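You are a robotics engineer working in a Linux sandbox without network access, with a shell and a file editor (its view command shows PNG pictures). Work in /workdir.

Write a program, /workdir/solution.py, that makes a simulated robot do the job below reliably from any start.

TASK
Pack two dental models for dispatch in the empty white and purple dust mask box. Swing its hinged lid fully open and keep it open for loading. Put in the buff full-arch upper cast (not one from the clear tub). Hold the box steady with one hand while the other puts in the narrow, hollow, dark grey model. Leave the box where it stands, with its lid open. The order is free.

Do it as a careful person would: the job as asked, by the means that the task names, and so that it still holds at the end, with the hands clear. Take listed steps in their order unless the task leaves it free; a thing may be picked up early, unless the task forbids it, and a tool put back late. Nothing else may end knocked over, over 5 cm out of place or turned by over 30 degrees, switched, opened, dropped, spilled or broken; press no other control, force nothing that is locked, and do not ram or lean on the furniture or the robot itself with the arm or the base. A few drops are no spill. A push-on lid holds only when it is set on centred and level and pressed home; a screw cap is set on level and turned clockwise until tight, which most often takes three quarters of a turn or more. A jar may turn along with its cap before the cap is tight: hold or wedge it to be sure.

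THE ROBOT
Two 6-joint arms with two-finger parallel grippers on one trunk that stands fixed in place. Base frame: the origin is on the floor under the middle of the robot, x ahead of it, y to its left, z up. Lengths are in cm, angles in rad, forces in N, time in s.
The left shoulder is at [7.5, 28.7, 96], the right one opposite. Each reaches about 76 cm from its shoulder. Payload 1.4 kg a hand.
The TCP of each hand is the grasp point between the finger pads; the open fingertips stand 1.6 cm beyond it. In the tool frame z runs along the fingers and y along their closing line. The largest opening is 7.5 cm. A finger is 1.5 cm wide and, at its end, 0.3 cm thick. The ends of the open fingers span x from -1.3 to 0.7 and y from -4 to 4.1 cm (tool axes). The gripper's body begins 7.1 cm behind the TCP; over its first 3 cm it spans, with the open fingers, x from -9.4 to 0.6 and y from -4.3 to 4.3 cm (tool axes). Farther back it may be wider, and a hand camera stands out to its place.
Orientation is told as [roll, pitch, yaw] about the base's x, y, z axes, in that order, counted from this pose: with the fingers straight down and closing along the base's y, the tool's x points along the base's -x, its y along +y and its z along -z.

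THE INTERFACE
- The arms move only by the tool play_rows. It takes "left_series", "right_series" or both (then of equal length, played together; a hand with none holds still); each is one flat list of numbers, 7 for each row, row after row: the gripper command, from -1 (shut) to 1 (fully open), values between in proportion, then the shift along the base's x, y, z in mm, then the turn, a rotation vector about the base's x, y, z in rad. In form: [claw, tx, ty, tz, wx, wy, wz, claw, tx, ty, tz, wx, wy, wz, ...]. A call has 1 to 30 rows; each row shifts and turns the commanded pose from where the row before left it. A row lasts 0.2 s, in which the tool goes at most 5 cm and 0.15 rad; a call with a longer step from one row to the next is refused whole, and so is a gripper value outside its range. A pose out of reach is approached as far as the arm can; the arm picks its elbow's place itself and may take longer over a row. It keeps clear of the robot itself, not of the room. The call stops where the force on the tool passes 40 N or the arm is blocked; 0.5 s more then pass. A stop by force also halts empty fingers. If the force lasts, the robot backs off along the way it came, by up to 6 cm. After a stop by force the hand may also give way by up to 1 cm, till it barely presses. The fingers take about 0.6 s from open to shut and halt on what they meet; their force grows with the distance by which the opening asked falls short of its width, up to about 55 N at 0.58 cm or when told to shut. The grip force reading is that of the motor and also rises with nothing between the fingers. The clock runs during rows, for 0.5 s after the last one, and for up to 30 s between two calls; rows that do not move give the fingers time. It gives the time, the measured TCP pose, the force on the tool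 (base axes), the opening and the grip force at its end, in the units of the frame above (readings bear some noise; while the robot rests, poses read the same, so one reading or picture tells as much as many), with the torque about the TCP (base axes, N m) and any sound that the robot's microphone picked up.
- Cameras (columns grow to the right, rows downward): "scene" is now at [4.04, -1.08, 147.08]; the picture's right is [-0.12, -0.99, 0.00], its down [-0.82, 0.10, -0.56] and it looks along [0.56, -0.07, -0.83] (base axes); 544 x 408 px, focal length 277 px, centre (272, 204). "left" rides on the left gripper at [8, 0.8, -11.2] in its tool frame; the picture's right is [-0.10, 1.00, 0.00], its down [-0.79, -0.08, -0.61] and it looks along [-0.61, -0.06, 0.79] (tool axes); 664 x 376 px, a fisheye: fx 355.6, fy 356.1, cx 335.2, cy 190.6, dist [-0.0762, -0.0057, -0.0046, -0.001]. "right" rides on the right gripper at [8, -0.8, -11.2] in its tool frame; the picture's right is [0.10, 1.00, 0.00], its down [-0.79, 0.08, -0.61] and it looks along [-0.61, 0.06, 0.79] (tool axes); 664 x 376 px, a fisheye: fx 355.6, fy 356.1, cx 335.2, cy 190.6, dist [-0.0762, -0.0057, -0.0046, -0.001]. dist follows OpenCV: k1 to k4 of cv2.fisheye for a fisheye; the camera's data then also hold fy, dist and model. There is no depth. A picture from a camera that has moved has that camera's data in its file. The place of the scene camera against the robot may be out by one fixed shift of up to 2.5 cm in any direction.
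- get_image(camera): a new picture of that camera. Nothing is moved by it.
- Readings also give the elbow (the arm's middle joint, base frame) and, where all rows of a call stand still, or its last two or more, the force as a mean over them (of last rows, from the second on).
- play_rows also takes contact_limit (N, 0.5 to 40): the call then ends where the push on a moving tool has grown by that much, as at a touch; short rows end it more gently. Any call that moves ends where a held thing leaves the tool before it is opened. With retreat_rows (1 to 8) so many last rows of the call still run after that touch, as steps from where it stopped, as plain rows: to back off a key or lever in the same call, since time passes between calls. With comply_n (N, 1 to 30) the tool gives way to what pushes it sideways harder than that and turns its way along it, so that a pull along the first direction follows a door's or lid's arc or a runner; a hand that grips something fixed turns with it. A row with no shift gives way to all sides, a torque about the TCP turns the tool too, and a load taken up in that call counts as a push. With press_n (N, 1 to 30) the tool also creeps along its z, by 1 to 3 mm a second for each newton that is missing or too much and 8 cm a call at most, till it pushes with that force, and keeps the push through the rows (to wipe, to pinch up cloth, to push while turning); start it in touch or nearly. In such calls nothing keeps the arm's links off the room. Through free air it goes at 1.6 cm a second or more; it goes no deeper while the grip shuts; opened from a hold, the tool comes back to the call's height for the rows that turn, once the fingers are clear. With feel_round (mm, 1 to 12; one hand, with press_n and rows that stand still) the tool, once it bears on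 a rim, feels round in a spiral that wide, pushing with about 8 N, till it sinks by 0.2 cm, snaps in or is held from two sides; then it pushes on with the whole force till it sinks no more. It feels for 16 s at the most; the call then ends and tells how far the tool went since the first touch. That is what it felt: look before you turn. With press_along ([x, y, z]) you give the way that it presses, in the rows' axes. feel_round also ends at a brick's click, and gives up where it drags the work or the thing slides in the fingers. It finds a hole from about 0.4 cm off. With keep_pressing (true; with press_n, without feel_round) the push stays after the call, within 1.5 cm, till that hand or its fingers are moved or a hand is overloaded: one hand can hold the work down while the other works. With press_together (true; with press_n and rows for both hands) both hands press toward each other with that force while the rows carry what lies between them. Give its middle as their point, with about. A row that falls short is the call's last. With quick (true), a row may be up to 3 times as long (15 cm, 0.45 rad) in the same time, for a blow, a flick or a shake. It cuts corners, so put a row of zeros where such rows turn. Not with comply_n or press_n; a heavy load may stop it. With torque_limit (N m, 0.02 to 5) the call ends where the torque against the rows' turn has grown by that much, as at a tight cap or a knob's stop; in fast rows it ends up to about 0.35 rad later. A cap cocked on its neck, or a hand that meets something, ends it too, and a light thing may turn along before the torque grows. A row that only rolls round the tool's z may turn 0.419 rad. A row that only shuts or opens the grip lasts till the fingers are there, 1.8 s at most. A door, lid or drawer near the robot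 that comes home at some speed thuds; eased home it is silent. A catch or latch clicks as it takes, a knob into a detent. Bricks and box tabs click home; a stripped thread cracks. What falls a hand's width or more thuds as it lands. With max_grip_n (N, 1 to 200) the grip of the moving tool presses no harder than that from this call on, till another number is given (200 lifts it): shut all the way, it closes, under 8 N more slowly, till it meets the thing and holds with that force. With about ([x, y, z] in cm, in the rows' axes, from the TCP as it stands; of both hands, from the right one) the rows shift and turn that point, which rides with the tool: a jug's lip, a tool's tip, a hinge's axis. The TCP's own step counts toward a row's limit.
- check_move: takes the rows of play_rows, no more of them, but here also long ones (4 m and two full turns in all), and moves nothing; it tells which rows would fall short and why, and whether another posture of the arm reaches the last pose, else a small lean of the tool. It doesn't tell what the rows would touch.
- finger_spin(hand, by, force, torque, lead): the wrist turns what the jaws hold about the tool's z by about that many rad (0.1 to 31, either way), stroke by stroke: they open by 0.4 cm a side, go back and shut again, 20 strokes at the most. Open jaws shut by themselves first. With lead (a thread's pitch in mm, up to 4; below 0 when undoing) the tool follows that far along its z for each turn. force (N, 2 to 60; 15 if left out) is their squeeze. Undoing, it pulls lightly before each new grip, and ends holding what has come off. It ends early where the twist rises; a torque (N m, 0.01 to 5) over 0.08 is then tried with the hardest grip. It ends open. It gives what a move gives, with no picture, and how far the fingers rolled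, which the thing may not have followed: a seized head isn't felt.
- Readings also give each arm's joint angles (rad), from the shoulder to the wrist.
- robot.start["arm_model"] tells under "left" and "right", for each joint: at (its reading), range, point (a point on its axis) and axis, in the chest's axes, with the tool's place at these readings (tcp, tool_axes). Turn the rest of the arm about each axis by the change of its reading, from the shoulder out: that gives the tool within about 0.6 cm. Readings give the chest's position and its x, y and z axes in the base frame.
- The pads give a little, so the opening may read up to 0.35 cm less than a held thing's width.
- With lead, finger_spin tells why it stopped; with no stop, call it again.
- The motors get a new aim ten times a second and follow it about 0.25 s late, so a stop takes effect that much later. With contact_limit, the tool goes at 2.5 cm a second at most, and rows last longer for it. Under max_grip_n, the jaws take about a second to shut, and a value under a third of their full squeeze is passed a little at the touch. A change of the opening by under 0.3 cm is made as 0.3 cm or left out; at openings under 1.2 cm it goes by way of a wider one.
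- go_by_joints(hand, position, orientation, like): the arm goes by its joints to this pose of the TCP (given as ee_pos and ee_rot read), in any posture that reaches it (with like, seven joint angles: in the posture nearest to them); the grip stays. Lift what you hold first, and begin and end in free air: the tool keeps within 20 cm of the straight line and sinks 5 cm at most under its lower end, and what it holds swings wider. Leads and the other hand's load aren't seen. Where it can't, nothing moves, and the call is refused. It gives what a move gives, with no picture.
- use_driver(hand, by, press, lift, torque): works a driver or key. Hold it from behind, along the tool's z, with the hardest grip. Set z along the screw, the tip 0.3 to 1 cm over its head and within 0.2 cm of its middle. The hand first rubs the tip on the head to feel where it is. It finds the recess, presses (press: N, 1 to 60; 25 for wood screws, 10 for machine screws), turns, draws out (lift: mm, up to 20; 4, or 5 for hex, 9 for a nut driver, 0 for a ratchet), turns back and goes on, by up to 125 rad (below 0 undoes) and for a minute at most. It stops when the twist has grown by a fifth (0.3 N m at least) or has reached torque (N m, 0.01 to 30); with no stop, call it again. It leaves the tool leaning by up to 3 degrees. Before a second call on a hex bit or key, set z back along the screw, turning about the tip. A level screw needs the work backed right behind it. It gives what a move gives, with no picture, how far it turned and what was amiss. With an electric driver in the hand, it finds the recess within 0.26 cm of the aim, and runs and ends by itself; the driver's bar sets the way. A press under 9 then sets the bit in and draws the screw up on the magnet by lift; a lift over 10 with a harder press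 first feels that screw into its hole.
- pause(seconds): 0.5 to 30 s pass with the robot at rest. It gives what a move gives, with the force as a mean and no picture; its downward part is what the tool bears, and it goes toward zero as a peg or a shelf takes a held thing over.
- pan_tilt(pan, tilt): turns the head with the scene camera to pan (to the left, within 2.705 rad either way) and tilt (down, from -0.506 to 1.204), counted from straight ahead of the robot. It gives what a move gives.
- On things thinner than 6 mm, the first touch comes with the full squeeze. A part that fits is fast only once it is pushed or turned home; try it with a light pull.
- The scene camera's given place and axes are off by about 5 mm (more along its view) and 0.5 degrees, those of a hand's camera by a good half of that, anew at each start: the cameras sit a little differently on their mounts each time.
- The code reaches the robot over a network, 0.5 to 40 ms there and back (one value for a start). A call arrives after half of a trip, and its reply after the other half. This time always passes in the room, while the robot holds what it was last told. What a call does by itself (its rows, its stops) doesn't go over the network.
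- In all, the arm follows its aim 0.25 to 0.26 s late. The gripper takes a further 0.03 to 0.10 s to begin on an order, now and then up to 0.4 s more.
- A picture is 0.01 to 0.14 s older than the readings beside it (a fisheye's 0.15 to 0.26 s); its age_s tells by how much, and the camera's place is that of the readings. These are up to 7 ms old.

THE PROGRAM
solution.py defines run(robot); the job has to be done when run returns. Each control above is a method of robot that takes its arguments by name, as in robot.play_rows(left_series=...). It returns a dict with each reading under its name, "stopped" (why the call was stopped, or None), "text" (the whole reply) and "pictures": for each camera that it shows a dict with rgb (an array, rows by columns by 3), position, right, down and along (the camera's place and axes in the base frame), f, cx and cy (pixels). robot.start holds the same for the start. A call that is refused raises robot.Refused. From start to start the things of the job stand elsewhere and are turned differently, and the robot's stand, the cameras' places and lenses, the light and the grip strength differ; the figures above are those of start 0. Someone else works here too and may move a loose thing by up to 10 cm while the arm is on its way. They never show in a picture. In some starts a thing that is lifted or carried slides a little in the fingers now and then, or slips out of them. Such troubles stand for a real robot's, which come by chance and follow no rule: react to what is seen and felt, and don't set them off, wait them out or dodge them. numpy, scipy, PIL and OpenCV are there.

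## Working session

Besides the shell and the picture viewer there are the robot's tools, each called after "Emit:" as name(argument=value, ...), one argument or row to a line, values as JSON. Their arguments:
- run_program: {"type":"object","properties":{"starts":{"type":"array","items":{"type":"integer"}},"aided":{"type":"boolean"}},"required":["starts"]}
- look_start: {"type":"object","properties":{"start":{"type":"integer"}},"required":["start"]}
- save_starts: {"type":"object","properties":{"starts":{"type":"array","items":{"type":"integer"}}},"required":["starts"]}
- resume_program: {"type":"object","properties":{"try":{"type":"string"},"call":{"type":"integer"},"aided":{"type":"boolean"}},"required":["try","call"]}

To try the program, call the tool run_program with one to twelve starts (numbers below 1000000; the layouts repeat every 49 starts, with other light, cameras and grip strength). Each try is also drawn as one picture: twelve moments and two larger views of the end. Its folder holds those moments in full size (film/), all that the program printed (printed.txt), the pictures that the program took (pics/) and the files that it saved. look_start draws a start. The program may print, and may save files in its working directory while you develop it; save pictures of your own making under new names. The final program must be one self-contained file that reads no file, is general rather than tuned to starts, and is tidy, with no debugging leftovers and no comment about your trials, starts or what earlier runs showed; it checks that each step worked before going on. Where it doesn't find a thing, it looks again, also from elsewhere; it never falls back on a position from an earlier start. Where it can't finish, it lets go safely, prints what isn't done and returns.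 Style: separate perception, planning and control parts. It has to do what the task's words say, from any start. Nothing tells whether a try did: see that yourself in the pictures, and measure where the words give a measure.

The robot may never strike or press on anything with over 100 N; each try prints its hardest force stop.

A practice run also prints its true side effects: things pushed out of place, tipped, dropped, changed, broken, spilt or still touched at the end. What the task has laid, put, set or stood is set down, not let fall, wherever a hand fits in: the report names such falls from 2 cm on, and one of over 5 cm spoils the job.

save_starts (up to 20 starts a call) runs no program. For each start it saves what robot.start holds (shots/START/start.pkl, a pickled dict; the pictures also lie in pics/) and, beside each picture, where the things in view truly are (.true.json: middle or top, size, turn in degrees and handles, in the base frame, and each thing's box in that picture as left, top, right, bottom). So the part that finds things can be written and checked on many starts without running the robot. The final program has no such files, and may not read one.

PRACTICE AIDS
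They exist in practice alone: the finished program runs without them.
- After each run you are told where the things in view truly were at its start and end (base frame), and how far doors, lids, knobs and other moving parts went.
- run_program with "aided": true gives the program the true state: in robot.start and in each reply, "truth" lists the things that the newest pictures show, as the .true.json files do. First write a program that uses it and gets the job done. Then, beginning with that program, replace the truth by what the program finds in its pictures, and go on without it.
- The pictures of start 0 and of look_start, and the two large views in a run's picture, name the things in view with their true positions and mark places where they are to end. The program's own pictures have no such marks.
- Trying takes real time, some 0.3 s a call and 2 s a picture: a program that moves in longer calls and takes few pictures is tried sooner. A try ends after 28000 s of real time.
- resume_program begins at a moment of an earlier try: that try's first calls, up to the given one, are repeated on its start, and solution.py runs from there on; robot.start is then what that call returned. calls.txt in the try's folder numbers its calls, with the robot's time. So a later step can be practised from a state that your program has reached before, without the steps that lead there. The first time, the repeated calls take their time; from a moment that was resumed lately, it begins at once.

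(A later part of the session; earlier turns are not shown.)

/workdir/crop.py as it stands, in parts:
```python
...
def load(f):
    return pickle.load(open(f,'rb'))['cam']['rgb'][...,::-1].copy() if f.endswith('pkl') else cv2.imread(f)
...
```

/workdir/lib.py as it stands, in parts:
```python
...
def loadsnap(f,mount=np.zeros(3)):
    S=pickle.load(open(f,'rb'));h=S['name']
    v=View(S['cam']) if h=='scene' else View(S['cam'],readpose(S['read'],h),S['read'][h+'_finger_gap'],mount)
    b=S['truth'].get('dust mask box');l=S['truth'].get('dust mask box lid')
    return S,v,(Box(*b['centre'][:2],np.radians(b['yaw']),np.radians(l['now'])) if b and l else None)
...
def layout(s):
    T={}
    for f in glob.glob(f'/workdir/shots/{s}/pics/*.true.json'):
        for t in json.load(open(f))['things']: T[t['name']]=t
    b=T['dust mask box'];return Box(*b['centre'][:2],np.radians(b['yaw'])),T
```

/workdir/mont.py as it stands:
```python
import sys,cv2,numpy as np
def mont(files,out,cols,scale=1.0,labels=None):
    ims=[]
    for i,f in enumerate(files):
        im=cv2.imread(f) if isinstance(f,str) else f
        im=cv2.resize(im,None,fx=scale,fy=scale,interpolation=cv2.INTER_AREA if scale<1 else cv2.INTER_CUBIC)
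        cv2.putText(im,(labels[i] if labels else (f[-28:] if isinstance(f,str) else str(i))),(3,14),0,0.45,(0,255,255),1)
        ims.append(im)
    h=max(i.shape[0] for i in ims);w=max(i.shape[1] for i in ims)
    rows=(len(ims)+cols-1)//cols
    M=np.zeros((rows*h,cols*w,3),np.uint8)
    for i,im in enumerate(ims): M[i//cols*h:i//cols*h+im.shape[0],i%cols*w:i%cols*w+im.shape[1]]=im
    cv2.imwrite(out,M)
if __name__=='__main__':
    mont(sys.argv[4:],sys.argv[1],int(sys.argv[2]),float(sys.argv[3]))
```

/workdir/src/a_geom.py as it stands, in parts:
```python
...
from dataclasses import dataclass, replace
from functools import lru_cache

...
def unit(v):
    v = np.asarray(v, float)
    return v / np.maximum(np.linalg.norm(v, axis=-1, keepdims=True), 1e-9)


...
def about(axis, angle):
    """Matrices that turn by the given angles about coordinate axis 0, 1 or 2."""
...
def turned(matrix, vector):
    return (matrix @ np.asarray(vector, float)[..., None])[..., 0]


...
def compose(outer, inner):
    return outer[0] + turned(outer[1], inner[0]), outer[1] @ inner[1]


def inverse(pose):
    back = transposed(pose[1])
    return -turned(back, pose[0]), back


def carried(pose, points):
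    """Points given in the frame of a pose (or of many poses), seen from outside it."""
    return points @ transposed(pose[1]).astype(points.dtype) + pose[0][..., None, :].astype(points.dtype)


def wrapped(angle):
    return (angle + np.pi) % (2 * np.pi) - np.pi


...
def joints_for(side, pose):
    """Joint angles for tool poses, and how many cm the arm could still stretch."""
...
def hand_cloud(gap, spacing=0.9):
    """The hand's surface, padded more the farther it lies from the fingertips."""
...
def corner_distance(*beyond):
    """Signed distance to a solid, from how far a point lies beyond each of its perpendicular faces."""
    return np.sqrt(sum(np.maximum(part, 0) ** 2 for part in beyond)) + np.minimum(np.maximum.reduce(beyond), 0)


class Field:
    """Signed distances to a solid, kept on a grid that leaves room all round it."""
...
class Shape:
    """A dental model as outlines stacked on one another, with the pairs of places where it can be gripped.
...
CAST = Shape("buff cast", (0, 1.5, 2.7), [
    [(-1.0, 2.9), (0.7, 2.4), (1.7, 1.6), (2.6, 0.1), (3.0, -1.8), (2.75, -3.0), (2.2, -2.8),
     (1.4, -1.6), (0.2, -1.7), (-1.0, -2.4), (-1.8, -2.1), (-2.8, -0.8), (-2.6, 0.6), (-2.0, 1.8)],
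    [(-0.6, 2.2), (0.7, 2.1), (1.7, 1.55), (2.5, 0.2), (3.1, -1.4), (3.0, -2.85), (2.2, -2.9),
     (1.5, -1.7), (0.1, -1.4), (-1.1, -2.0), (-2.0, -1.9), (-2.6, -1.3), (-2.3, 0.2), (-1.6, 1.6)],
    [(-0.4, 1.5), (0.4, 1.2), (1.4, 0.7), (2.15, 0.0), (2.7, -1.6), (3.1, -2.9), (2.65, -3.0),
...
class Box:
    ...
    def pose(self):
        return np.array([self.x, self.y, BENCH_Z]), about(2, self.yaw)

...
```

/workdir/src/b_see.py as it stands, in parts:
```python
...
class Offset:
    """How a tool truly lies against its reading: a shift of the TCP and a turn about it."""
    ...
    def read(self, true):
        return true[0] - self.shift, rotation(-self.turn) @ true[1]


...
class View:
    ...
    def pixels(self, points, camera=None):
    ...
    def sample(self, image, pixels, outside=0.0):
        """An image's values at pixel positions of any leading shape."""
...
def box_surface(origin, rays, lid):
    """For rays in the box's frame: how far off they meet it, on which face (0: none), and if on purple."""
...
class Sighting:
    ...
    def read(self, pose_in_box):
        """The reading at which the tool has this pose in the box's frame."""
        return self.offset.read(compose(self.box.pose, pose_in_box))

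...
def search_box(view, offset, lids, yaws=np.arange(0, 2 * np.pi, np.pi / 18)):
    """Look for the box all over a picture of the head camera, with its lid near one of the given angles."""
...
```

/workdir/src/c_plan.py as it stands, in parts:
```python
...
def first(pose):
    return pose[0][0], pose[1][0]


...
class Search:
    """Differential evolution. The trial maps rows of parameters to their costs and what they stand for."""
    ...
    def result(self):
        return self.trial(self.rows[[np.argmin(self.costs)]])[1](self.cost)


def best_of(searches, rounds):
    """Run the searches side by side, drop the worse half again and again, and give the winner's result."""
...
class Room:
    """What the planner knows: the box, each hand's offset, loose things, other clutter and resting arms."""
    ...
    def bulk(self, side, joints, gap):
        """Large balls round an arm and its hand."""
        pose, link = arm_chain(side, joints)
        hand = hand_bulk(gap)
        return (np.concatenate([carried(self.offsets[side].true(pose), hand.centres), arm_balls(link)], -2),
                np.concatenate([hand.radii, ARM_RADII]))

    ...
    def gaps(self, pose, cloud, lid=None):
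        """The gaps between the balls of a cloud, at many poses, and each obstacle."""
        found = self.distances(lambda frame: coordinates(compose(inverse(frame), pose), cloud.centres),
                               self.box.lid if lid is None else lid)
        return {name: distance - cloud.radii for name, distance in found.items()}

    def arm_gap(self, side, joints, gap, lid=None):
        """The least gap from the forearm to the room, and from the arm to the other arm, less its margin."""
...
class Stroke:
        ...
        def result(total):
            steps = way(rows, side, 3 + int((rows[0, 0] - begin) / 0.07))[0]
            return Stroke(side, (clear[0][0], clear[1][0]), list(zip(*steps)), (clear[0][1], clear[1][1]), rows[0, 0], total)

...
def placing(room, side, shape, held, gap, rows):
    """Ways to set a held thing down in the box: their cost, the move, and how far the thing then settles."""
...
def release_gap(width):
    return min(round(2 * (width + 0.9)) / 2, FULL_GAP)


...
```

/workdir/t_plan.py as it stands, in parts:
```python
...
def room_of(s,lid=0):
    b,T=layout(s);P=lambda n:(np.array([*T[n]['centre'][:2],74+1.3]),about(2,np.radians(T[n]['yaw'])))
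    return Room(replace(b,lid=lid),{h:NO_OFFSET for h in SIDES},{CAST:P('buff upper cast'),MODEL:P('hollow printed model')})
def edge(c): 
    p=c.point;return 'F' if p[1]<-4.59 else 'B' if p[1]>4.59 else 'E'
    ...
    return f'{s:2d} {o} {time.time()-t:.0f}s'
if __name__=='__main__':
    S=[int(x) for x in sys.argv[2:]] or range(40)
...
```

```bash
cd /workdir; export OMP_NUM_THREADS=1 OPENBLAS_NUM_THREADS=1; for w in swing cast model hold; do echo $w; python t_plan.py $w 0 1 2 6 7 10 11 14 19 20 22 24 26 32 33 34 35 38; done
```

```text
swing
 0 l 0.00 ->113 |  2s   1 l 0.00 ->113 |  2s   2 l 0.03 ->113 |  2s
 6 l 0.13 ->113 |  2s   7 r 0.00 ->113 |  2s  10 l 0.33 ->113 |  2s
11 r 0.15 ->113 |  2s  14 l 0.00 ->113 |  2s  19 l 0.09 ->113 |  2s
20 r 0.00 ->113 |  2s  22 l 0.02 ->113 |  2s  24 r 0.08 ->113 |  2s
26 l 0.01 ->113 |  2s  32 l 0.07 ->113 |  2s  33 l 0.05 ->113 |  2s
34 l 0.00 ->113 |  2s  35 l 0.00 ->113 |  2s  38 r 0.05 ->113 |  2s
cast
 0 3.06 fall 3.3 at [1.3 0.6 4.7] 2s       1 0.30 fall 1.0 at [1.3 0.7 2.4] 2s       2 3.82 fall 3.5 at [-3.7  0.5  5. ] 2s 
 6 3.16 fall 3.4 at [-3.4  1.   4.8] 2s    7 0.12 fall 0.7 at [2.3 1.  2.1] 2s      10 17.72 fall 3.1 at [-4.7  1.5  4.5] 2s
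11 7.66 fall 3.8 at [-5.9 -0.4  5.2] 2s   14 1.57 fall 2.3 at [-3.3  1.3  3.7] 2s   19 6.49 fall 3.9 at [ 3.5 -0.5  5.3] 2s 
20 0.14 fall 0.9 at [0.5 0.9 2.3] 2s      22 13.31 fall 3.2 at [3.6 0.5 4.6] 2s     24 4.20 fall 3.6 at [-5.   0.3  5. ] 2s 
26 0.84 fall 1.9 at [2.3 1.2 3.3] 2s      32 0.78 fall 1.8 at [-2.2  1.3  3.2] 2s   33 3.65 fall 3.2 at [-0.6 -0.9  4.6] 2s 
34 1.48 fall 2.3 at [0.2 0.4 3.8] 2s      35 0.16 fall 1.0 at [-0.8 -0.1  2.4] 2s   38 1.56 fall 2.3 at [1.1 0.5 3.7] 2s    
model
 0 1.38 fall 1.6 at [ 3.1 -0.   3. ] 2s    1 0.54 fall 1.2 at [-1.8 -0.2  2.6] 2s    2 1.09 fall 1.9 at [-3.1  0.7  3.3] 2s 
 6 2.50 fall 2.6 at [ 4. -2.  4.] 2s       7 1.13 fall 1.0 at [-5.2  0.2  2.4] 2s   10 5.59 fall 3.7 at [ 5.7 -2.   5.1] 2s 
11 14.27 fall 3.7 at [ 6.2 -1.6  5.1] 2s  14 0.87 fall 1.7 at [-2.6  0.5  3.2] 2s   19 1.15 fall 2.1 at [ 3.4 -1.   3.5] 2s 
20 0.27 fall 1.2 at [-3.6 -0.1  2.6] 2s   22 0.39 fall 1.2 at [3.6 0.5 2.6] 2s      24 20.48 fall 2.8 at [-7.   1.3  4.2] 2s
26 0.51 fall 1.4 at [4.4 0.9 2.8] 2s      32 0.21 fall 1.1 at [3.6 0.3 2.6] 2s      33 1.17 fall 2.1 at [-2.9  0.3  3.5] 2s 
34 1.56 fall 2.3 at [-3.6 -0.2  3.8] 2s   35 0.22 fall 1.2 at [-3.7  0.5  2.6] 2s   38 1.30 fall 1.4 at [-4.  -0.3  2.8] 2s 
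hold
 0 pinch 0.8 pinch 1.0 press 2.1 1s   1 pinch 0.1 pinch 0.2 pinch 1.3 1s   2 pinch 1.5 press 1.5 press 1.6 1s
 6 pinch 0.1 press 1.5 press 1.6 1s   7 pinch 0.2 pinch 0.3 press 1.5 1s  10 press 1.6 press 2.2 pinch 5.2 1s
11 press 1.5 press 1.6 press 2.9 1s  14 pinch 0.8 pinch 0.9 press 1.5 1s  19 press 2.4 press 2.5 press 2.7 1s
20 pinch 0.1 pinch 0.4 pinch 0.8 1s  22 press 2.1 press 2.4 press 3.1 1s  24 pinch 0.5 press 1.5 press 1.5 1s
26 pinch 0.5 pinch 0.8 press 1.8 1s  32 pinch 0.1 pinch 0.2 pinch 1.0 1s  33 press 1.5 pinch 1.5 press 1.6 1s
34 pinch 0.6 pinch 0.7 press 1.6 1s  35 pinch 0.2 pinch 0.5 pinch 0.8 1s  38 pinch 0.3 pinch 0.5 press 1.8 1s
```

```bash
cd /workdir; export OMP_NUM_THREADS=1 OPENBLAS_NUM_THREADS=1; cat > t_p2.py <<'E'
from t_plan import *
def one(s):
    rng=np.random.default_rng(s);o=f'{s:2d} '
    for shape in (CAST,MODEL):
      for side in SIDES:
        r=room_of(s,LID_STOP);r=replace(r,things={})
        g=shape.grips[2 if shape is CAST else 0];gap=release_gap(np.linalg.norm(g[1]-g[0]))
        base=Rotation.align_vectors([[0,1,0],[0,0,-1]],[g[1]-g[0],[0,0,1]])[0].as_matrix()
        def trial(rows):
            R=about(1,rows[:,7])@about(2,np.pi*(rows[:,9]>0))@base
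            held=PAD_SPOT+np.outer(rows[:,8],[0,0,1])-turned(R,g.mean(0)),R
            c,m,f=placing(r,side,shape,held,gap,rows[:,:7])
            return c,lambda t:f'{t:5.1f} f{f[0]:.1f} h{rows[0,5]:.1f} X{rows[0,3]:4.1f} L{np.degrees(rows[0,0]):3.0f} s{np.degrees(rows[0,1]):3.0f}'
        o+=' | '+best_of([Search(trial,PLACE_LOW+[-.7,-.5,-1],PLACE_HIGH+[.7,.4,1],rng,64) for _ in range(4)],90)
    return o
if __name__=='__main__':
    print('cast left, cast right, model left, model right')
    print('\n'.join(Pool(2).map(one,[0,2,6,10,11,14,19,22,24,33,34,38],1)))
E
time python t_p2.py
```

```text
cast left, cast right, model left, model right
 0  |   2.1 f2.8 h2.0 X-0.9 L 45 s-27 |   3.0 f2.9 h1.7 X 1.3 L 32 s-16 |   0.6 f1.6 h0.1 X 3.5 L 36 s  3 |   0.6 f1.5 h0.1 X 4.6 L 24 s-15
 2  |   1.8 f2.7 h1.8 X 1.0 L 49 s 16 |   4.1 f3.3 h2.3 X-2.1 L 61 s  9 |   1.1 f1.9 h0.2 X-4.1 L 40 s -7 |   3.7 f3.4 h1.2 X-5.1 L 58 s  7
 6  |   5.4 f3.7 h2.3 X 3.7 L 36 s-18 |   3.3 f3.5 h2.2 X-3.6 L 23 s -0 |   1.9 f1.9 h0.1 X 3.3 L 35 s-30 |   0.9 f1.6 h0.4 X-4.2 L 24 s 21
10  |  14.4 f2.7 h0.7 X 6.2 L 56 s-36 |  17.0 f3.1 h1.5 X-5.0 L 62 s 30 |   8.7 f3.8 h1.4 X 5.7 L 58 s-46 |  12.4 f3.1 h0.9 X-5.8 L 57 s 36
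11  |  14.0 f3.5 h1.0 X 7.0 L 41 s-14 |  10.2 f3.8 h2.6 X-6.1 L 60 s 38 |  11.9 f3.0 h0.6 X 6.7 L 52 s-47 |   7.2 f4.0 h1.7 X-4.8 L 55 s 30
14  |   1.3 f2.3 h1.5 X 0.1 L 42 s 20 |   1.9 f2.4 h0.8 X-1.6 L 48 s -4 |   0.7 f1.5 h0.1 X-4.0 L 36 s -6 |   1.5 f2.4 h0.1 X-4.1 L 46 s  6
19  |   4.2 f3.8 h3.3 X 4.8 L 35 s-24 |  10.3 f4.5 h2.9 X 4.2 L 33 s -0 |   1.2 f2.1 h0.3 X 3.9 L 37 s-11 |   5.6 f3.8 h1.6 X 5.9 L 33 s  0
22  |   1.4 f2.1 h0.5 X 0.1 L 28 s-31 |  10.8 f2.4 h1.3 X 7.0 L 41 s -4 |   0.3 f1.2 h0.1 X 4.1 L 24 s -2 |   4.0 f3.8 h1.5 X 5.1 L 47 s-27
24  |  17.6 f3.2 h1.5 X 6.9 L 41 s-34 |   6.5 f2.9 h1.7 X-5.6 L 39 s 31 |  16.2 f3.5 h1.8 X 5.3 L 55 s-35 |   1.6 f2.3 h0.5 X-4.2 L 39 s 16
33  |   1.3 f2.3 h1.5 X 0.2 L 44 s 13 |   4.0 f3.3 h2.4 X-4.0 L 61 s  2 |   0.8 f1.8 h0.3 X-0.9 L 41 s  9 |   3.4 f3.0 h0.6 X-4.1 L 63 s  2
34  |   4.2 f3.8 h3.1 X-4.9 L 43 s  3 |   1.8 f2.7 h1.9 X 0.7 L 50 s -2 |   1.6 f2.4 h0.6 X-3.9 L 46 s  4 |   1.4 f2.3 h0.1 X-0.0 L 49 s -1
38  |   2.2 f3.0 h1.8 X-1.3 L 22 s  3 |   2.2 f2.7 h0.8 X 0.8 L 51 s 10 |   0.3 f1.2 h0.1 X-4.3 L 23 s 11 |   1.2 f2.2 h0.5 X 0.5 L 48 s  8
real	0m43.457s
user	1m22.950s
sys	0m0.134s
```

```bash
cd /workdir; export OMP_NUM_THREADS=1 OPENBLAS_NUM_THREADS=1; cat > t_p2.py <<'E'
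from t_plan import *
def one(a):
    s,shape,side=a;shape=(CAST,MODEL)[shape]
    rng=np.random.default_rng(s);o=f'{s:2d} {shape.name[:4]} {side[0]} '
    r=room_of(s,LID_STOP);r=replace(r,things={})
    g=shape.grips[2 if shape is CAST else 0];gap=release_gap(np.linalg.norm(g[1]-g[0]))
    base=Rotation.align_vectors([[0,1,0],[0,0,-1]],[g[1]-g[0],[0,0,1]])[0].as_matrix()
    def trial(rows):
        R=about(1,rows[:,7])@about(2,np.pi*(rows[:,9]>0))@base
        held=PAD_SPOT+np.outer(rows[:,8],[0,0,1])-turned(R,g.mean(0)+np.outer(rows[:,10],[0,shape is MODEL,0])),R
        c,m,f=placing(r,side,shape,held,gap,rows[:,:7])
        def res(t):
            cl=hand_cloud(gap,1.1);G=r.gaps(m.pose,cl);q,sp=joints_for(side,m.pose)
            d=' '.join(f'{k} {v.min():.1f}@{cl.centres[v.argmin()].round(0)}' for k,v in G.items() if k!='bench')
            return f'{t:5.1f} f{f[0]:.1f} h{rows[0,5]:.1f} X{rows[0,3]:4.1f} Y{rows[0,4]:4.1f} Lsr{np.degrees(rows[0,:3]).round()} g{rows[0,7]:.1f} {rows[0,10]:.1f} sp{sp[0]:.1f} arm {r.arm_gap(side,q,gap)[0]:.1f} {d}'
        return c,res
    return o+best_of([Search(trial,[-.5,-1.45,-2,-7.5,-3,.1,0]+[-.9,-.5,-1,-2.8],[1.6,1.45,2,7.5,3,4.5,1]+[.9,.4,1,2.6],rng,64) for _ in range(8)],80)
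if __name__=='__main__':
    print('\n'.join(Pool(2).map(one,[(s,k,h) for s in (6,10,11,19,24) for k in (0,1) for h in SIDES],1)))
E
time python t_p2.py
```

```text
 6 buff l   8.1 f1.5 h0.7 X 7.4 Y-0.5 Lsr[ 30.  -6. -25.] g0.3 1.5 sp1.4 arm 5.9 walls 1.1@[0. 3. 2.] lid 0.7@[  2.   0. -13.]
 6 buff r   3.3 f3.5 h2.2 X-3.6 Y 1.3 Lsr[23. -0. 25.] g-0.2 -2.7 sp1.3 arm 7.1 walls 0.6@[ 1. -4. -2.] lid 0.6@[  2.   0. -13.]
 6 dark l   1.1 f2.1 h0.1 X 1.6 Y-1.5 Lsr[ 41. -20. -10.] g-0.9 2.6 sp1.5 arm 7.0 walls 1.0@[ 1.  4. -4.] lid 1.0@[ 1. -4. -9.]
 6 dark r   0.5 f1.4 h0.1 X-4.6 Y-1.4 Lsr[ 27.  32. -68.] g0.3 2.6 sp1.4 arm 6.6 walls 0.8@[ 1. -3. -2.] lid 0.8@[ 1.  4. -6.]
10 buff l   9.9 f2.1 h0.9 X 7.5 Y-3.0 Lsr[ 47.  -2. -41.] g0.3 2.0 sp1.1 arm 3.8 walls 0.5@[-2. -4.  0.] lid 0.5@[ 1. -1. -9.]
10 buff r  10.8 f3.4 h1.8 X-7.3 Y 2.8 Lsr[ 43.  21. 101.] g-0.9 2.1 sp3.7 arm 6.5 walls 0.5@[-1. -3.  2.] lid 1.1@[ 1.  1. -7.]
10 dark l   2.1 f2.8 h0.5 X 6.3 Y-1.9 Lsr[ 55. -39.  33.] g-0.3 2.6 sp1.3 arm 7.1 walls 0.7@[ 0.  2. -1.] lid 0.7@[-1. -4. -6.]
10 dark r   4.4 f3.8 h1.5 X-4.4 Y-1.8 Lsr[51.  6. 40.] g-0.6 2.6 sp0.9 arm 5.7 walls 0.5@[ 1. -3. -2.] lid 0.5@[ 1.  1. -9.]
11 buff l  12.1 f3.3 h1.5 X 7.0 Y 3.0 Lsr[ 37. -26. -88.] g0.3 -1.0 sp4.3 arm 6.3 walls 0.6@[-2. -3. -1.] lid 0.6@[ 1. -3. -7.]
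11 buff r   9.2 f2.8 h1.1 X-7.5 Y-2.8 Lsr[54. 12. 28.] g-0.2 -1.9 sp1.4 arm 7.2 walls 0.5@[ 0. -3.  2.] lid 1.2@[ 1.  4. -7.]
11 dark l   3.1 f3.2 h1.0 X 6.6 Y-1.8 Lsr[ 60. -53.  29.] g-0.2 2.6 sp1.3 arm 5.5 walls 0.5@[ 1. -2. -2.] lid 0.5@[ 1. -4. -4.]
11 dark r   1.6 f2.5 h0.1 X-5.6 Y-1.8 Lsr[ 57.  27. -24.] g-0.4 2.6 sp1.3 arm 7.6 walls 0.7@[ 1.  3. -3.] lid 0.7@[-1.  4. -6.]
19 buff l   4.2 f3.8 h3.3 X 4.8 Y-0.1 Lsr[ 35. -24.  39.] g0.5 -0.6 sp1.3 arm 8.9 walls 0.4@[ 0.  4. -1.] lid 0.4@[-4. -6. -6.]
19 buff r  10.0 f3.4 h0.7 X 7.5 Y-2.7 Lsr[ 42. -16. -16.] g-0.9 -2.7 sp1.2 arm 5.0 walls 0.8@[0. 3. 2.] lid 0.6@[ 1. -1. -9.]
19 dark l   0.5 f1.6 h0.1 X 4.5 Y-1.5 Lsr[ 40. -18.  37.] g0.3 2.6 sp1.5 arm 6.6 walls 0.9@[ 1.  3. -3.] lid 0.9@[-10.  -4.  -6.]
19 dark r   1.8 f2.5 h0.1 X 6.2 Y-1.0 Lsr[37. -0. -2.] g-0.7 2.6 sp1.2 arm 7.1 walls 0.7@[0. 2. 0.] lid 0.7@[  2.   0. -13.]
24 buff l  13.6 f3.7 h2.7 X 7.4 Y 3.0 Lsr[ 37. -29. -99.] g-0.4 -2.5 sp1.8 arm 6.4 walls 0.4@[-1. -3.  0.] lid 0.4@[ 1. -1. -7.]
24 buff r   5.8 f3.8 h2.4 X-3.3 Y 0.9 Lsr[38.  3. 44.] g0.1 1.2 sp2.4 arm 5.8 walls 0.3@[-1. -5. -3.] lid 0.3@[  2.   0. -13.]
24 dark l   8.3 f0.7 h0.2 X-7.5 Y 3.0 Lsr[55. 41. 42.] g0.7 2.6 sp4.7 arm 8.4 walls 0.7@[-1.  2.  2.] lid 0.7@[-4.  3. -2.]
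24 dark r   0.6 f1.7 h0.1 X-4.6 Y-1.4 Lsr[ 42.  24. -44.] g0.2 2.6 sp1.4 arm 6.5 walls 0.8@[ 1. -3. -2.] lid 0.8@[ 1.  4. -6.]
real	0m34.129s
user	1m5.178s
sys	0m0.109s
```

```bash
cd /workdir; cat > src/b_things.py <<'E'


# ---------------------------------------------------------------- the models and the clutter

def ramp(value, low, high):
    return np.clip((value - low) / (high - low), 0, 1)


def disc(radius):
    return cv2.getStructuringElement(cv2.MORPH_ELLIPSE, (2 * int(radius) + 1,) * 2)


@dataclass(frozen=True)
class Find:
    """A thing's pose, how well its outline fits the picture, and how much of it was in sight."""
    pose: tuple
    fit: float
    in_sight: float


class Top:
    """A picture redrawn on a level plane through the models' middles, with colours against the bare bench."""
    LEVEL = BENCH_Z + Shape.MIDDLE

    def __init__(self, view, offset, box, arms, low, high, step):
        camera = view.camera(offset)
        self.eye, self.low, self.step = camera[0], np.array(low, float), step
        xs, ys = (np.arange(a, b, step) for a, b in zip(low, high))
        self.places = np.stack(np.meshgrid(xs, ys, [self.LEVEL]), -1)[:, :, 0]
        colours = view.sample(np.dstack([view.light, view.red, view.blue, ~view.own]), view.pixels(self.places, camera))
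        local = compose(inverse(box.pose), camera)
        on_box = box_surface(local[0], unit(self.places - self.eye) @ box.pose[1], box.lid)[1] > 0
        hidden = cv2.dilate(np.uint8(on_box), disc(0.7 / step))
        for centres, radii in arms:
            for centre, radius in zip(centres, radii):
                self._hide_ball(hidden, centre, radius)
        self.free = (colours[..., 3] > 0.99) & (hidden == 0) & ((self.places - self.eye) @ camera[1][:, 2] > 1)
        light, self.red, self.blue = np.moveaxis(colours[..., :3] - self._bare_bench(colours[..., :3]), -1, 0)
        self.shade = -light

    def cells(self, points):
        """Where points show on the plane, as (column, row)."""
        scale = (self.eye[2] - self.LEVEL) / np.maximum(self.eye[2] - points[..., 2:], 0.5)
        return (self.eye[:2] + (points[..., :2] - self.eye[:2]) * scale - self.low) / self.step

    def _hide_ball(self, hidden, centre, radius):
        if centre[2] - radius < self.eye[2] - 1:
            shell = centre + radius * unit(np.indices((3, 3, 3)).reshape(3, -1).T - 1.0)
            cv2.fillConvexPoly(hidden, cv2.convexHull(np.round(self.cells(shell)).astype(np.int32)), 1)

    def _bare_bench(self, colours):
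        """The colour that the bench would have at each place with nothing on it."""
        skip = max(1, round(1.0 / self.step))
        coarse, free = colours[::skip, ::skip], self.free[::skip, ::skip]
        bright = ndimage.percentile_filter(np.where(free, coarse[..., 0], -9), 85, 15)
        plain = free & (coarse[..., 0] > bright - 0.35) & (coarse[..., 0] > -0.8)
        for width, slack in ((7, 0.15), (4, 0.07), (3, 0.0)):
            weight = plain[..., None] + 1e-6 * free[..., None] + 1e-12
            bare = (ndimage.gaussian_filter(coarse * weight, (width, width, 0), truncate=8)
                    / ndimage.gaussian_filter(weight, (width, width, 0), truncate=8))
            plain = free & (np.abs(coarse - bare) < [0.25, slack, slack]).all(-1)
        return cv2.resize(np.float32(bare), None, fx=skip, fy=skip)[:len(colours), :colours.shape[1]]

    def likeness(self, shape):
        """How much each place has the colour of a thing, from 0 to 1."""
        red, blue = (cv2.GaussianBlur(channel, (0, 0), 0.1 / self.step) for channel in (self.red, self.blue))
        if shape is CAST:
            return ramp(-blue, 0.1, 0.22) * ramp(red, -0.06, 0.0) * self.free
        grey = ramp(blue - red, 0.42, 0.3) * ramp(red + blue, 0.55, 0.4) * ramp(blue, -0.2, -0.1)
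        return ramp(self.shade, 0.15, 0.3) * ramp(red + blue + 0.09 * self.shade, 0.08, 0.14) * grey * self.free

    def silhouette(self, shape, pose, corner, size):
        rings = np.round((self.cells(carried(pose, shape.corners)) - corner) * 8).astype(np.int32)
        image = np.zeros(size, np.uint8)
        following = np.roll(rings, -1, axis=1)
        for side in np.stack([rings[:-1], following[:-1], following[1:], rings[1:]], 2).reshape(-1, 4, 2):
            cv2.fillConvexPoly(image, side, 1, cv2.LINE_8, 3)
        for ring in rings[[0, -1]]:
            cv2.fillPoly(image, [ring], 1, cv2.LINE_8, 3)
        return image

    def finds(self, shape):
        """The thing's best pose in each patch of its colour and size, best first."""
        likeness = self.likeness(shape)
        patches = cv2.morphologyEx(np.uint8(likeness > 0.5), cv2.MORPH_OPEN, disc(0.35 / self.step))
        count, labels, stats, middles = cv2.connectedComponentsWithStats(cv2.morphologyEx(patches, cv2.MORPH_CLOSE, disc(0.3 / self.step)))
        found = [self._fit(shape, likeness, labels == k, middles[k]) for k in range(1, count)
                 if 5 < stats[k, cv2.CC_STAT_AREA] * self.step ** 2 < 90]
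        return sorted(found, key=lambda find: -find.fit)

    def _fit(self, shape, likeness, patch, middle):
        reach = int(8 / self.step)
        corner = np.maximum(np.round(middle).astype(int) - reach, 0)
        window = np.s_[corner[1]:corner[1] + 2 * reach, corner[0]:corner[0] + 2 * reach]
        free = np.float32(self.free[window])
        seen = np.float32(np.maximum(likeness[window], patch[window] * 0.8) * cv2.dilate(np.uint8(patch[window]), disc(2.0 / self.step)))

        def posed(rest, x, y, yaw):
            return compose((np.array([x, y, BENCH_Z]), about(2, yaw)), shape.rests[rest])

        def overlap(rest, values):
            image = self.silhouette(shape, posed(rest, *values), corner, free.shape)
            both, drawn = (seen * image).sum(), (free * image).sum()
            in_sight = drawn / max(image.sum(), 1)
            return both / (seen.sum() + drawn - both) - 0.15 * (1 - in_sight) - 0.04 * (rest > 0), in_sight

        def climb(rest, values, steps):
            best = overlap(rest, values)[0]
            for step in steps:
                for change in np.vstack([np.eye(3), -np.eye(3)]) * [step, step, step / 2.5]:
                    while (score := overlap(rest, values + change)[0]) > best:
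                        best, values = score, values + change
            return best, rest, values

        x, y = self.low + middle * self.step
        guesses = [(overlap(rest, (x, y, yaw))[0], rest, np.array([x, y, yaw]))
                   for rest in range(len(shape.rests)) for yaw in np.arange(0, 2 * np.pi, np.pi / 8)]
        guesses.sort(key=lambda guess: -guess[0])
        guesses = [guess for guess in guesses if guess[1] == 0][:4] + [guess for guess in guesses if guess[1]][:6]
        climbs = sorted((climb(*guess[1:], (0.5, 0.25)) for guess in guesses), key=lambda result: -result[0])
        fit, rest, values = max((climb(*result[1:], (0.15, 0.08, 0.05)) for result in climbs[:3]), key=lambda result: result[0])
        return Find(posed(rest, *values), float(fit), float(overlap(rest, values)[1]))

    def strewn(self):
        """Where something other than the bare bench shows."""
        odd = self.free & ((np.hypot(self.red, self.blue) > 0.13) | (self.shade > 0.6))
        odd = cv2.morphologyEx(np.uint8(odd), cv2.MORPH_OPEN, disc(0.5 / self.step))
        return ndimage.binary_fill_holes(cv2.morphologyEx(odd, cv2.MORPH_CLOSE, disc(1.5 / self.step)))

    def company(self, shape, find):
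        """How much of the ring round a thing has its colour too, as in a heap of such things."""
        distance = np.linalg.norm(self.places[..., :2] - find.pose[0][:2], axis=-1)
        return float(self.likeness(shape)[(distance > 5.2) & (distance < 9)].mean())

    def clutter(self, box, things):
        """A distance field of all else on the bench, each taken to stand as tall as its outline allows."""
        strewn = self.strewn()
        labels, _ = ndimage.label(strewn)
        tall = strewn.copy()
        for number, (rows, columns) in enumerate(ndimage.find_objects(labels), 1):
            beyond_edge = columns.start == 0
            cloth = (labels == number).sum() * self.step ** 2 > 120 and np.median(self.blue[labels == number]) > 0.4
            if beyond_edge or cloth:
                tall[labels == number] = False
        corner = np.array([*self.low - 4, BENCH_Z - 4.5])
        spots = corner + np.moveaxis(np.indices((*np.ceil(np.array(strewn.shape[::-1]) * self.step + 8).astype(int), 22)), 0, -1)
        rows_columns = np.moveaxis(self.cells(spots[:, :, 5:14])[..., ::-1], -1, 0)
        shows, hidden = (ndimage.map_coordinates(np.uint8(mask), rows_columns, order=0) > 0 for mask in (tall, ~self.free))
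        standing = np.logical_and.accumulate(shows | hidden, axis=2)
        solid = np.zeros(spots.shape[:3], bool)
        solid[:, :, 5:14] = np.logical_or.accumulate((standing & shows)[..., ::-1], axis=2)[..., ::-1]
        x, y, _ = np.moveaxis(carried(inverse(box.pose), spots[:, :, 0]), -1, 0)
        solid[corner_distance(np.abs(x) - HALF_LENGTH, np.abs(y) - HALF_WIDTH) < 3.0] = False
        for position, _ in things.values():
            solid[np.linalg.norm(spots[:, :, 0, :2] - position[:2], axis=-1) < 6.5] = False
        return Field(solid, corner, 1.0) if solid.any() else None
E
cat > t_th.py <<'E'
from lib import *
def armsof(r): 
    R=Room(None,{h:NO_OFFSET for h in SIDES},{});return [R.bulk(h,np.delete(r[h+'_joint angles'],2),7.5) for h in SIDES]
def topim(t,finds=(),cl=None):
    im=np.dstack([t.likeness(MODEL)*255,np.clip(128-t.shade*100,0,255)*t.free,t.likeness(CAST)*255]).astype(np.uint8)
    cv2.drawContours(im,cv2.findContours(np.uint8(t.strewn()),cv2.RETR_LIST,cv2.CHAIN_APPROX_NONE)[0],-1,(0,255,255),1)
    for sh,f in finds: cv2.drawContours(im,cv2.findContours(t.silhouette(sh,f.pose,0,t.free.shape),cv2.RETR_LIST,cv2.CHAIN_APPROX_NONE)[0],-1,(255,255,255),1)
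    if cl:
        H=(cl.values<0).sum(2)
        for i,j in np.argwhere(H): cv2.circle(im,tuple(np.round((cl.corner[:2]+(i,j)-t.low)/t.step).astype(int).tolist()),0,(255,255,255),1+int(H[i,j]>4))
    return np.ascontiguousarray(im[::-1,::-1].transpose(1,0,2))
NAMES={CAST:'buff upper cast',MODEL:'hollow printed model'}
def err(f,T):
    e=f.pose[0][:2]-T['centre'][:2];return np.r_[e,np.degrees(wrapped(np.arctan2(f.pose[1][1,0],f.pose[1][0,0])-np.radians(T['yaw']))),f.pose[1][2,2],f.fit]
if __name__=='__main__':
    ims=[]
    for s in (28,5,14):
        S,v,b=loadsnap(f'runs/011_start{s}/snap01_scene.pkl');t0=time.time();b=search_box(v,NO_OFFSET,[0]).box
        t=Top(v,NO_OFFSET,b,armsof(S['read']),(22,-55),(92,55),.2);F=[];T=layout(s)[1]
        for sh in (CAST,MODEL):
            fs=t.finds(sh);F+=[(sh,fs[0])];print(s,sh.name,err(fs[0],T[NAMES[sh]]),[(f.pose[0][:2].round().tolist(),round(f.fit,2),round(t.company(sh,f),2)) for f in fs[:4]])
        ims.append(topim(t,F,t.clutter(b,{k:f.pose for k,f in F})));print(time.time()-t0)
    mont(ims,'v/a.png',3,.85)
    M=pickle.load(open('mounts.pkl','rb'));FF=pickle.load(open('fits.pkl','rb'))
    for h,sh in (('left',MODEL),('right',CAST)):
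      for s in (28,5,14):
        o=[x for x in FF if x[:2]==(s,h)];off=Offset(np.mean([x[3] for x in o],0),np.mean([x[4] for x in o],0));E=[];T=layout(s)[1][NAMES[sh]];t0=time.time()
        for f in sorted(glob.glob(f'runs/011_start{s}/snap*{h}_obj.pkl')):
            S,v,b=loadsnap(f,M[s,h]);c=np.array(T['centre'][:2]);t=Top(v,off,layout(s)[0],[],c-18,c+18,.12)
            E.append(err(t.finds(sh)[0],T))
        E=np.array(E);print(s,h,E.mean(0),E.std(0),E[:,4].min().round(2),round((time.time()-t0)/10,1))
E
export OMP_NUM_THREADS=1 OPENBLAS_NUM_THREADS=1; python t_th.py
```

```text
28 buff cast [-0.32  0.41 -6.46  1.    0.68] [([39.0, -7.0], 0.68, 0.0), ([81.0, -2.0], 0.58, 0.0), ([66.0, 35.0], 0.55, 0.09), ([79.0, -48.0], 0.44, 0.03)]
28 dark model [0.2  0.66 1.83 1.   0.86] [([44.0, 27.0], 0.86, 0.01), ([50.0, 54.0], 0.71, 0.0), ([87.0, -1.0], 0.68, 0.0), ([87.0, 42.0], 0.23, 0.03)]
1.2008397579193115
5 buff cast [-0.45  1.03 -6.48  1.    0.64] [([40.0, -13.0], 0.64, 0.0), ([79.0, -5.0], 0.54, 0.0), ([65.0, 31.0], 0.49, 0.06), ([66.0, 38.0], 0.38, 0.08)]
5 dark model [-0.57  1.54  3.29  1.    0.75] [([42.0, 26.0], 0.75, 0.01), ([47.0, 52.0], 0.62, 0.02), ([88.0, 39.0], 0.35, 0.02), ([85.0, -5.0], 0.29, 0.0)]
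1.1635987758636475
14 buff cast [ 0.34 -1.03 -1.14  1.    0.71] [([53.0, -30.0], 0.71, 0.0), ([86.0, -3.0], 0.61, 0.0), ([91.0, 51.0], 0.58, 0.03), ([70.0, 33.0], 0.52, 0.09)]
14 dark model [ 0.08 -1.32 -3.    1.    0.87] [([56.0, 15.0], 0.87, 0.01), ([91.0, -2.0], 0.82, 0.0), ([92.0, 14.0], 0.81, 0.0), ([54.0, 52.0], 0.68, 0.03)]
1.2798213958740234
28 left [-0.17 -0.01 -0.01  1.    0.91] [0.1  0.12 0.92 0.   0.01] 0.89 0.1
5 left [-0.08 -0.08  0.35  1.    0.94] [0.21 0.14 1.49 0.   0.01] 0.92 0.1
14 left [0.03 0.1  0.21 1.   0.94] [0.29 0.2  0.73 0.   0.01] 0.91 0.1
28 right [-0.41  0.1  -0.4   1.    0.89] [0.14 0.08 0.89 0.   0.02] 0.85 0.1
5 right [ 0.14 -0.14  0.38  1.    0.86] [0.19 0.36 1.31 0.   0.05] 0.75 0.1
14 right [ 0.07 -0.51 -1.25  1.    0.87] [0.14 0.36 1.7  0.   0.02] 0.84 0.1
```

View /workdir/v/a.png

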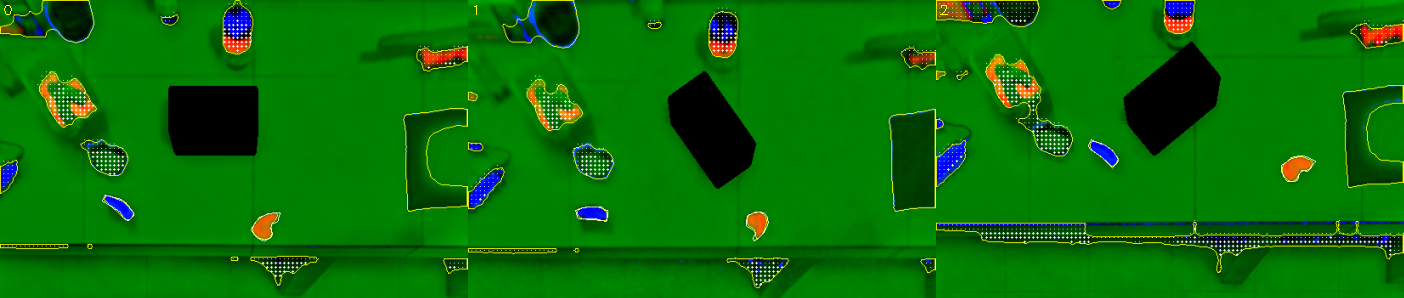

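```bash
cd /workdir; python - <<'E'
s=open('src/b_things.py').read()
s=s.replace('''    def likeness(self, shape):
        """How much each place has the colour of a thing, from 0 to 1."""
        red, blue = (cv2.GaussianBlur(channel, (0, 0), 0.1 / self.step) for channel in (self.red, self.blue))
        if shape is CAST:
            return ramp(-blue, 0.1, 0.22) * ramp(red, -0.06, 0.0) * self.free
''','''    def likeness(self, shape):
        """How much each place has the colour of a thing, from 0 to 1."""
        red, blue = (cv2.GaussianBlur(channel, (0, 0), 0.1 / self.step) for channel in (self.red, self.blue))
        if shape is CAST:
            nearby = cv2.dilate(cv2.GaussianBlur(-blue * self.free, (0, 0), 0.4 / self.step), disc(1.0 / self.step))
            return ramp(-blue / np.clip(nearby, 0.3, 0.5), 0.38, 0.55) * ramp(red, -0.06, 0.0) * self.free
''')
a=s.index("    def strewn(self):");b=s.index("        corner = np.array([*self.low - 4")
s=s[:a]+'''    @cached_property
    def strewn(self):
        """The patches, numbered, where something other than the bare bench shows beyond its front edge."""
        detail = np.abs(self.shade - cv2.GaussianBlur(self.shade, (0, 0), 0.6 / self.step)) > 0.05
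        busy = cv2.GaussianBlur(np.float32(detail & self.free), (0, 0), 1.0 / self.step) > 0.5
        odd = self.free & ((np.hypot(self.red, self.blue) > 0.13) | (self.shade > 0.6) | busy)
        lines = np.flatnonzero(((detail | odd)[:, self.places[0, :, 0] < 45]).mean(0) > 0.55)
        odd[:, :lines.max(initial=0) + int(1.5 / self.step)] = False
        odd = cv2.morphologyEx(np.uint8(odd), cv2.MORPH_OPEN, disc(0.6 / self.step))
        return ndimage.label(ndimage.binary_fill_holes(cv2.morphologyEx(odd, cv2.MORPH_CLOSE, disc(1.2 / self.step))))[0]

    def alone(self, shape, find):
        """How much of the patch that a find lies in is the thing itself: little for a part of a jar or a heap."""
        image = self.silhouette(shape, find.pose, 0, self.free.shape)
        patch = np.isin(self.strewn, np.setdiff1d(self.strewn[image > 0], [0])) | (image > 0)
        return float((patch & (cv2.dilate(image, disc(1.2 / self.step)) > 0)).sum() / max(patch.sum(), 1))

    def clutter(self, box, things):
        """A distance field of all else on the bench, each taken to stand as tall as its outline allows."""
        tall = self.strewn > 0
        for number in range(1, self.strewn.max() + 1):
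            patch = self.strewn == number
            is_cloth = patch.sum() * self.step ** 2 > 90 and np.percentile(self.blue[patch], 40) > 0.2
            tall &= ~(patch & is_cloth)
'''+s[b:]
s=s.replace("np.array(strewn.shape[::-1])","np.array(tall.shape[::-1])")
open('src/b_things.py','w').write(s)
s=open('src/a_geom.py').read().replace("from functools import lru_cache","from functools import cached_property, lru_cache");open('src/a_geom.py','w').write(s)
s=open('t_th.py').read().replace("np.uint8(t.strewn())","np.uint8(t.strewn>0)").replace("t.company","t.alone").replace("(22,-55),(92,55)","(22,-62),(98,66)").replace("'v/a.png',3,.85","'v/a.png',3,.72")
open('t_th.py','w').write(s)
E
export OMP_NUM_THREADS=1 OPENBLAS_NUM_THREADS=1; python t_th.py
```

```text
28 buff cast [-0.33  0.35  1.56  1.    0.81] [([39.0, -7.0], 0.81, 1.0), ([81.0, -2.0], 0.59, 0.36), ([68.0, 36.0], 0.54, 0.44), ([70.0, 43.0], 0.43, 0.43)]
28 dark model [0.2  0.66 1.83 1.   0.86] [([44.0, 27.0], 0.86, 1.0), ([99.0, 18.0], 0.75, 0.26), ([86.0, -2.0], 0.65, 0.55), ([49.0, 56.0], 0.52, 0.53)]
1.3181877136230469
5 buff cast [16.92 79.4  29.4   1.    0.76] [([57.0, 65.0], 0.76, 1.0), ([40.0, -13.0], 0.74, 1.0), ([64.0, 31.0], 0.58, 0.34), ([80.0, -5.0], 0.56, 0.44)]
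5 dark model [-0.57  1.54  3.29  1.    0.75] [([42.0, 26.0], 0.75, 0.99), ([97.0, 12.0], 0.66, 0.48), ([47.0, 52.0], 0.58, 0.62), ([89.0, 39.0], 0.37, 0.23)]
1.2430670261383057
14 buff cast [ 0.41 -1.13 -2.29  1.    0.8 ] [([53.0, -30.0], 0.8, 1.0), ([62.0, 66.0], 0.8, 0.97), ([86.0, -3.0], 0.59, 0.44), ([70.0, 33.0], 0.57, 0.19)]
14 dark model [ 0.08 -1.32 -3.    1.    0.87] [([56.0, 15.0], 0.87, 1.0), ([91.0, -2.0], 0.64, 0.51), ([53.0, 53.0], 0.5, 0.29), ([35.0, 66.0], 0.47, 1.0)]
1.450195550918579
28 left [-0.17 -0.01 -0.01  1.    0.91] [0.1  0.12 0.92 0.   0.01] 0.89 0.1
5 left [-0.08 -0.08  0.35  1.    0.94] [0.21 0.14 1.49 0.   0.01] 0.92 0.1
14 left [0.03 0.1  0.21 1.   0.94] [0.29 0.2  0.73 0.   0.01] 0.91 0.1
28 right [-0.39  0.11 -0.1   1.    0.94] [0.14 0.09 0.73 0.   0.01] 0.92 0.1
5 right [ 0.14 -0.14 -0.15  1.    0.92] [0.17 0.38 0.87 0.   0.04] 0.84 0.1
14 right [ 0.06 -0.52 -0.63  1.    0.93] [0.16 0.35 1.47 0.   0.02] 0.9 0.1
```

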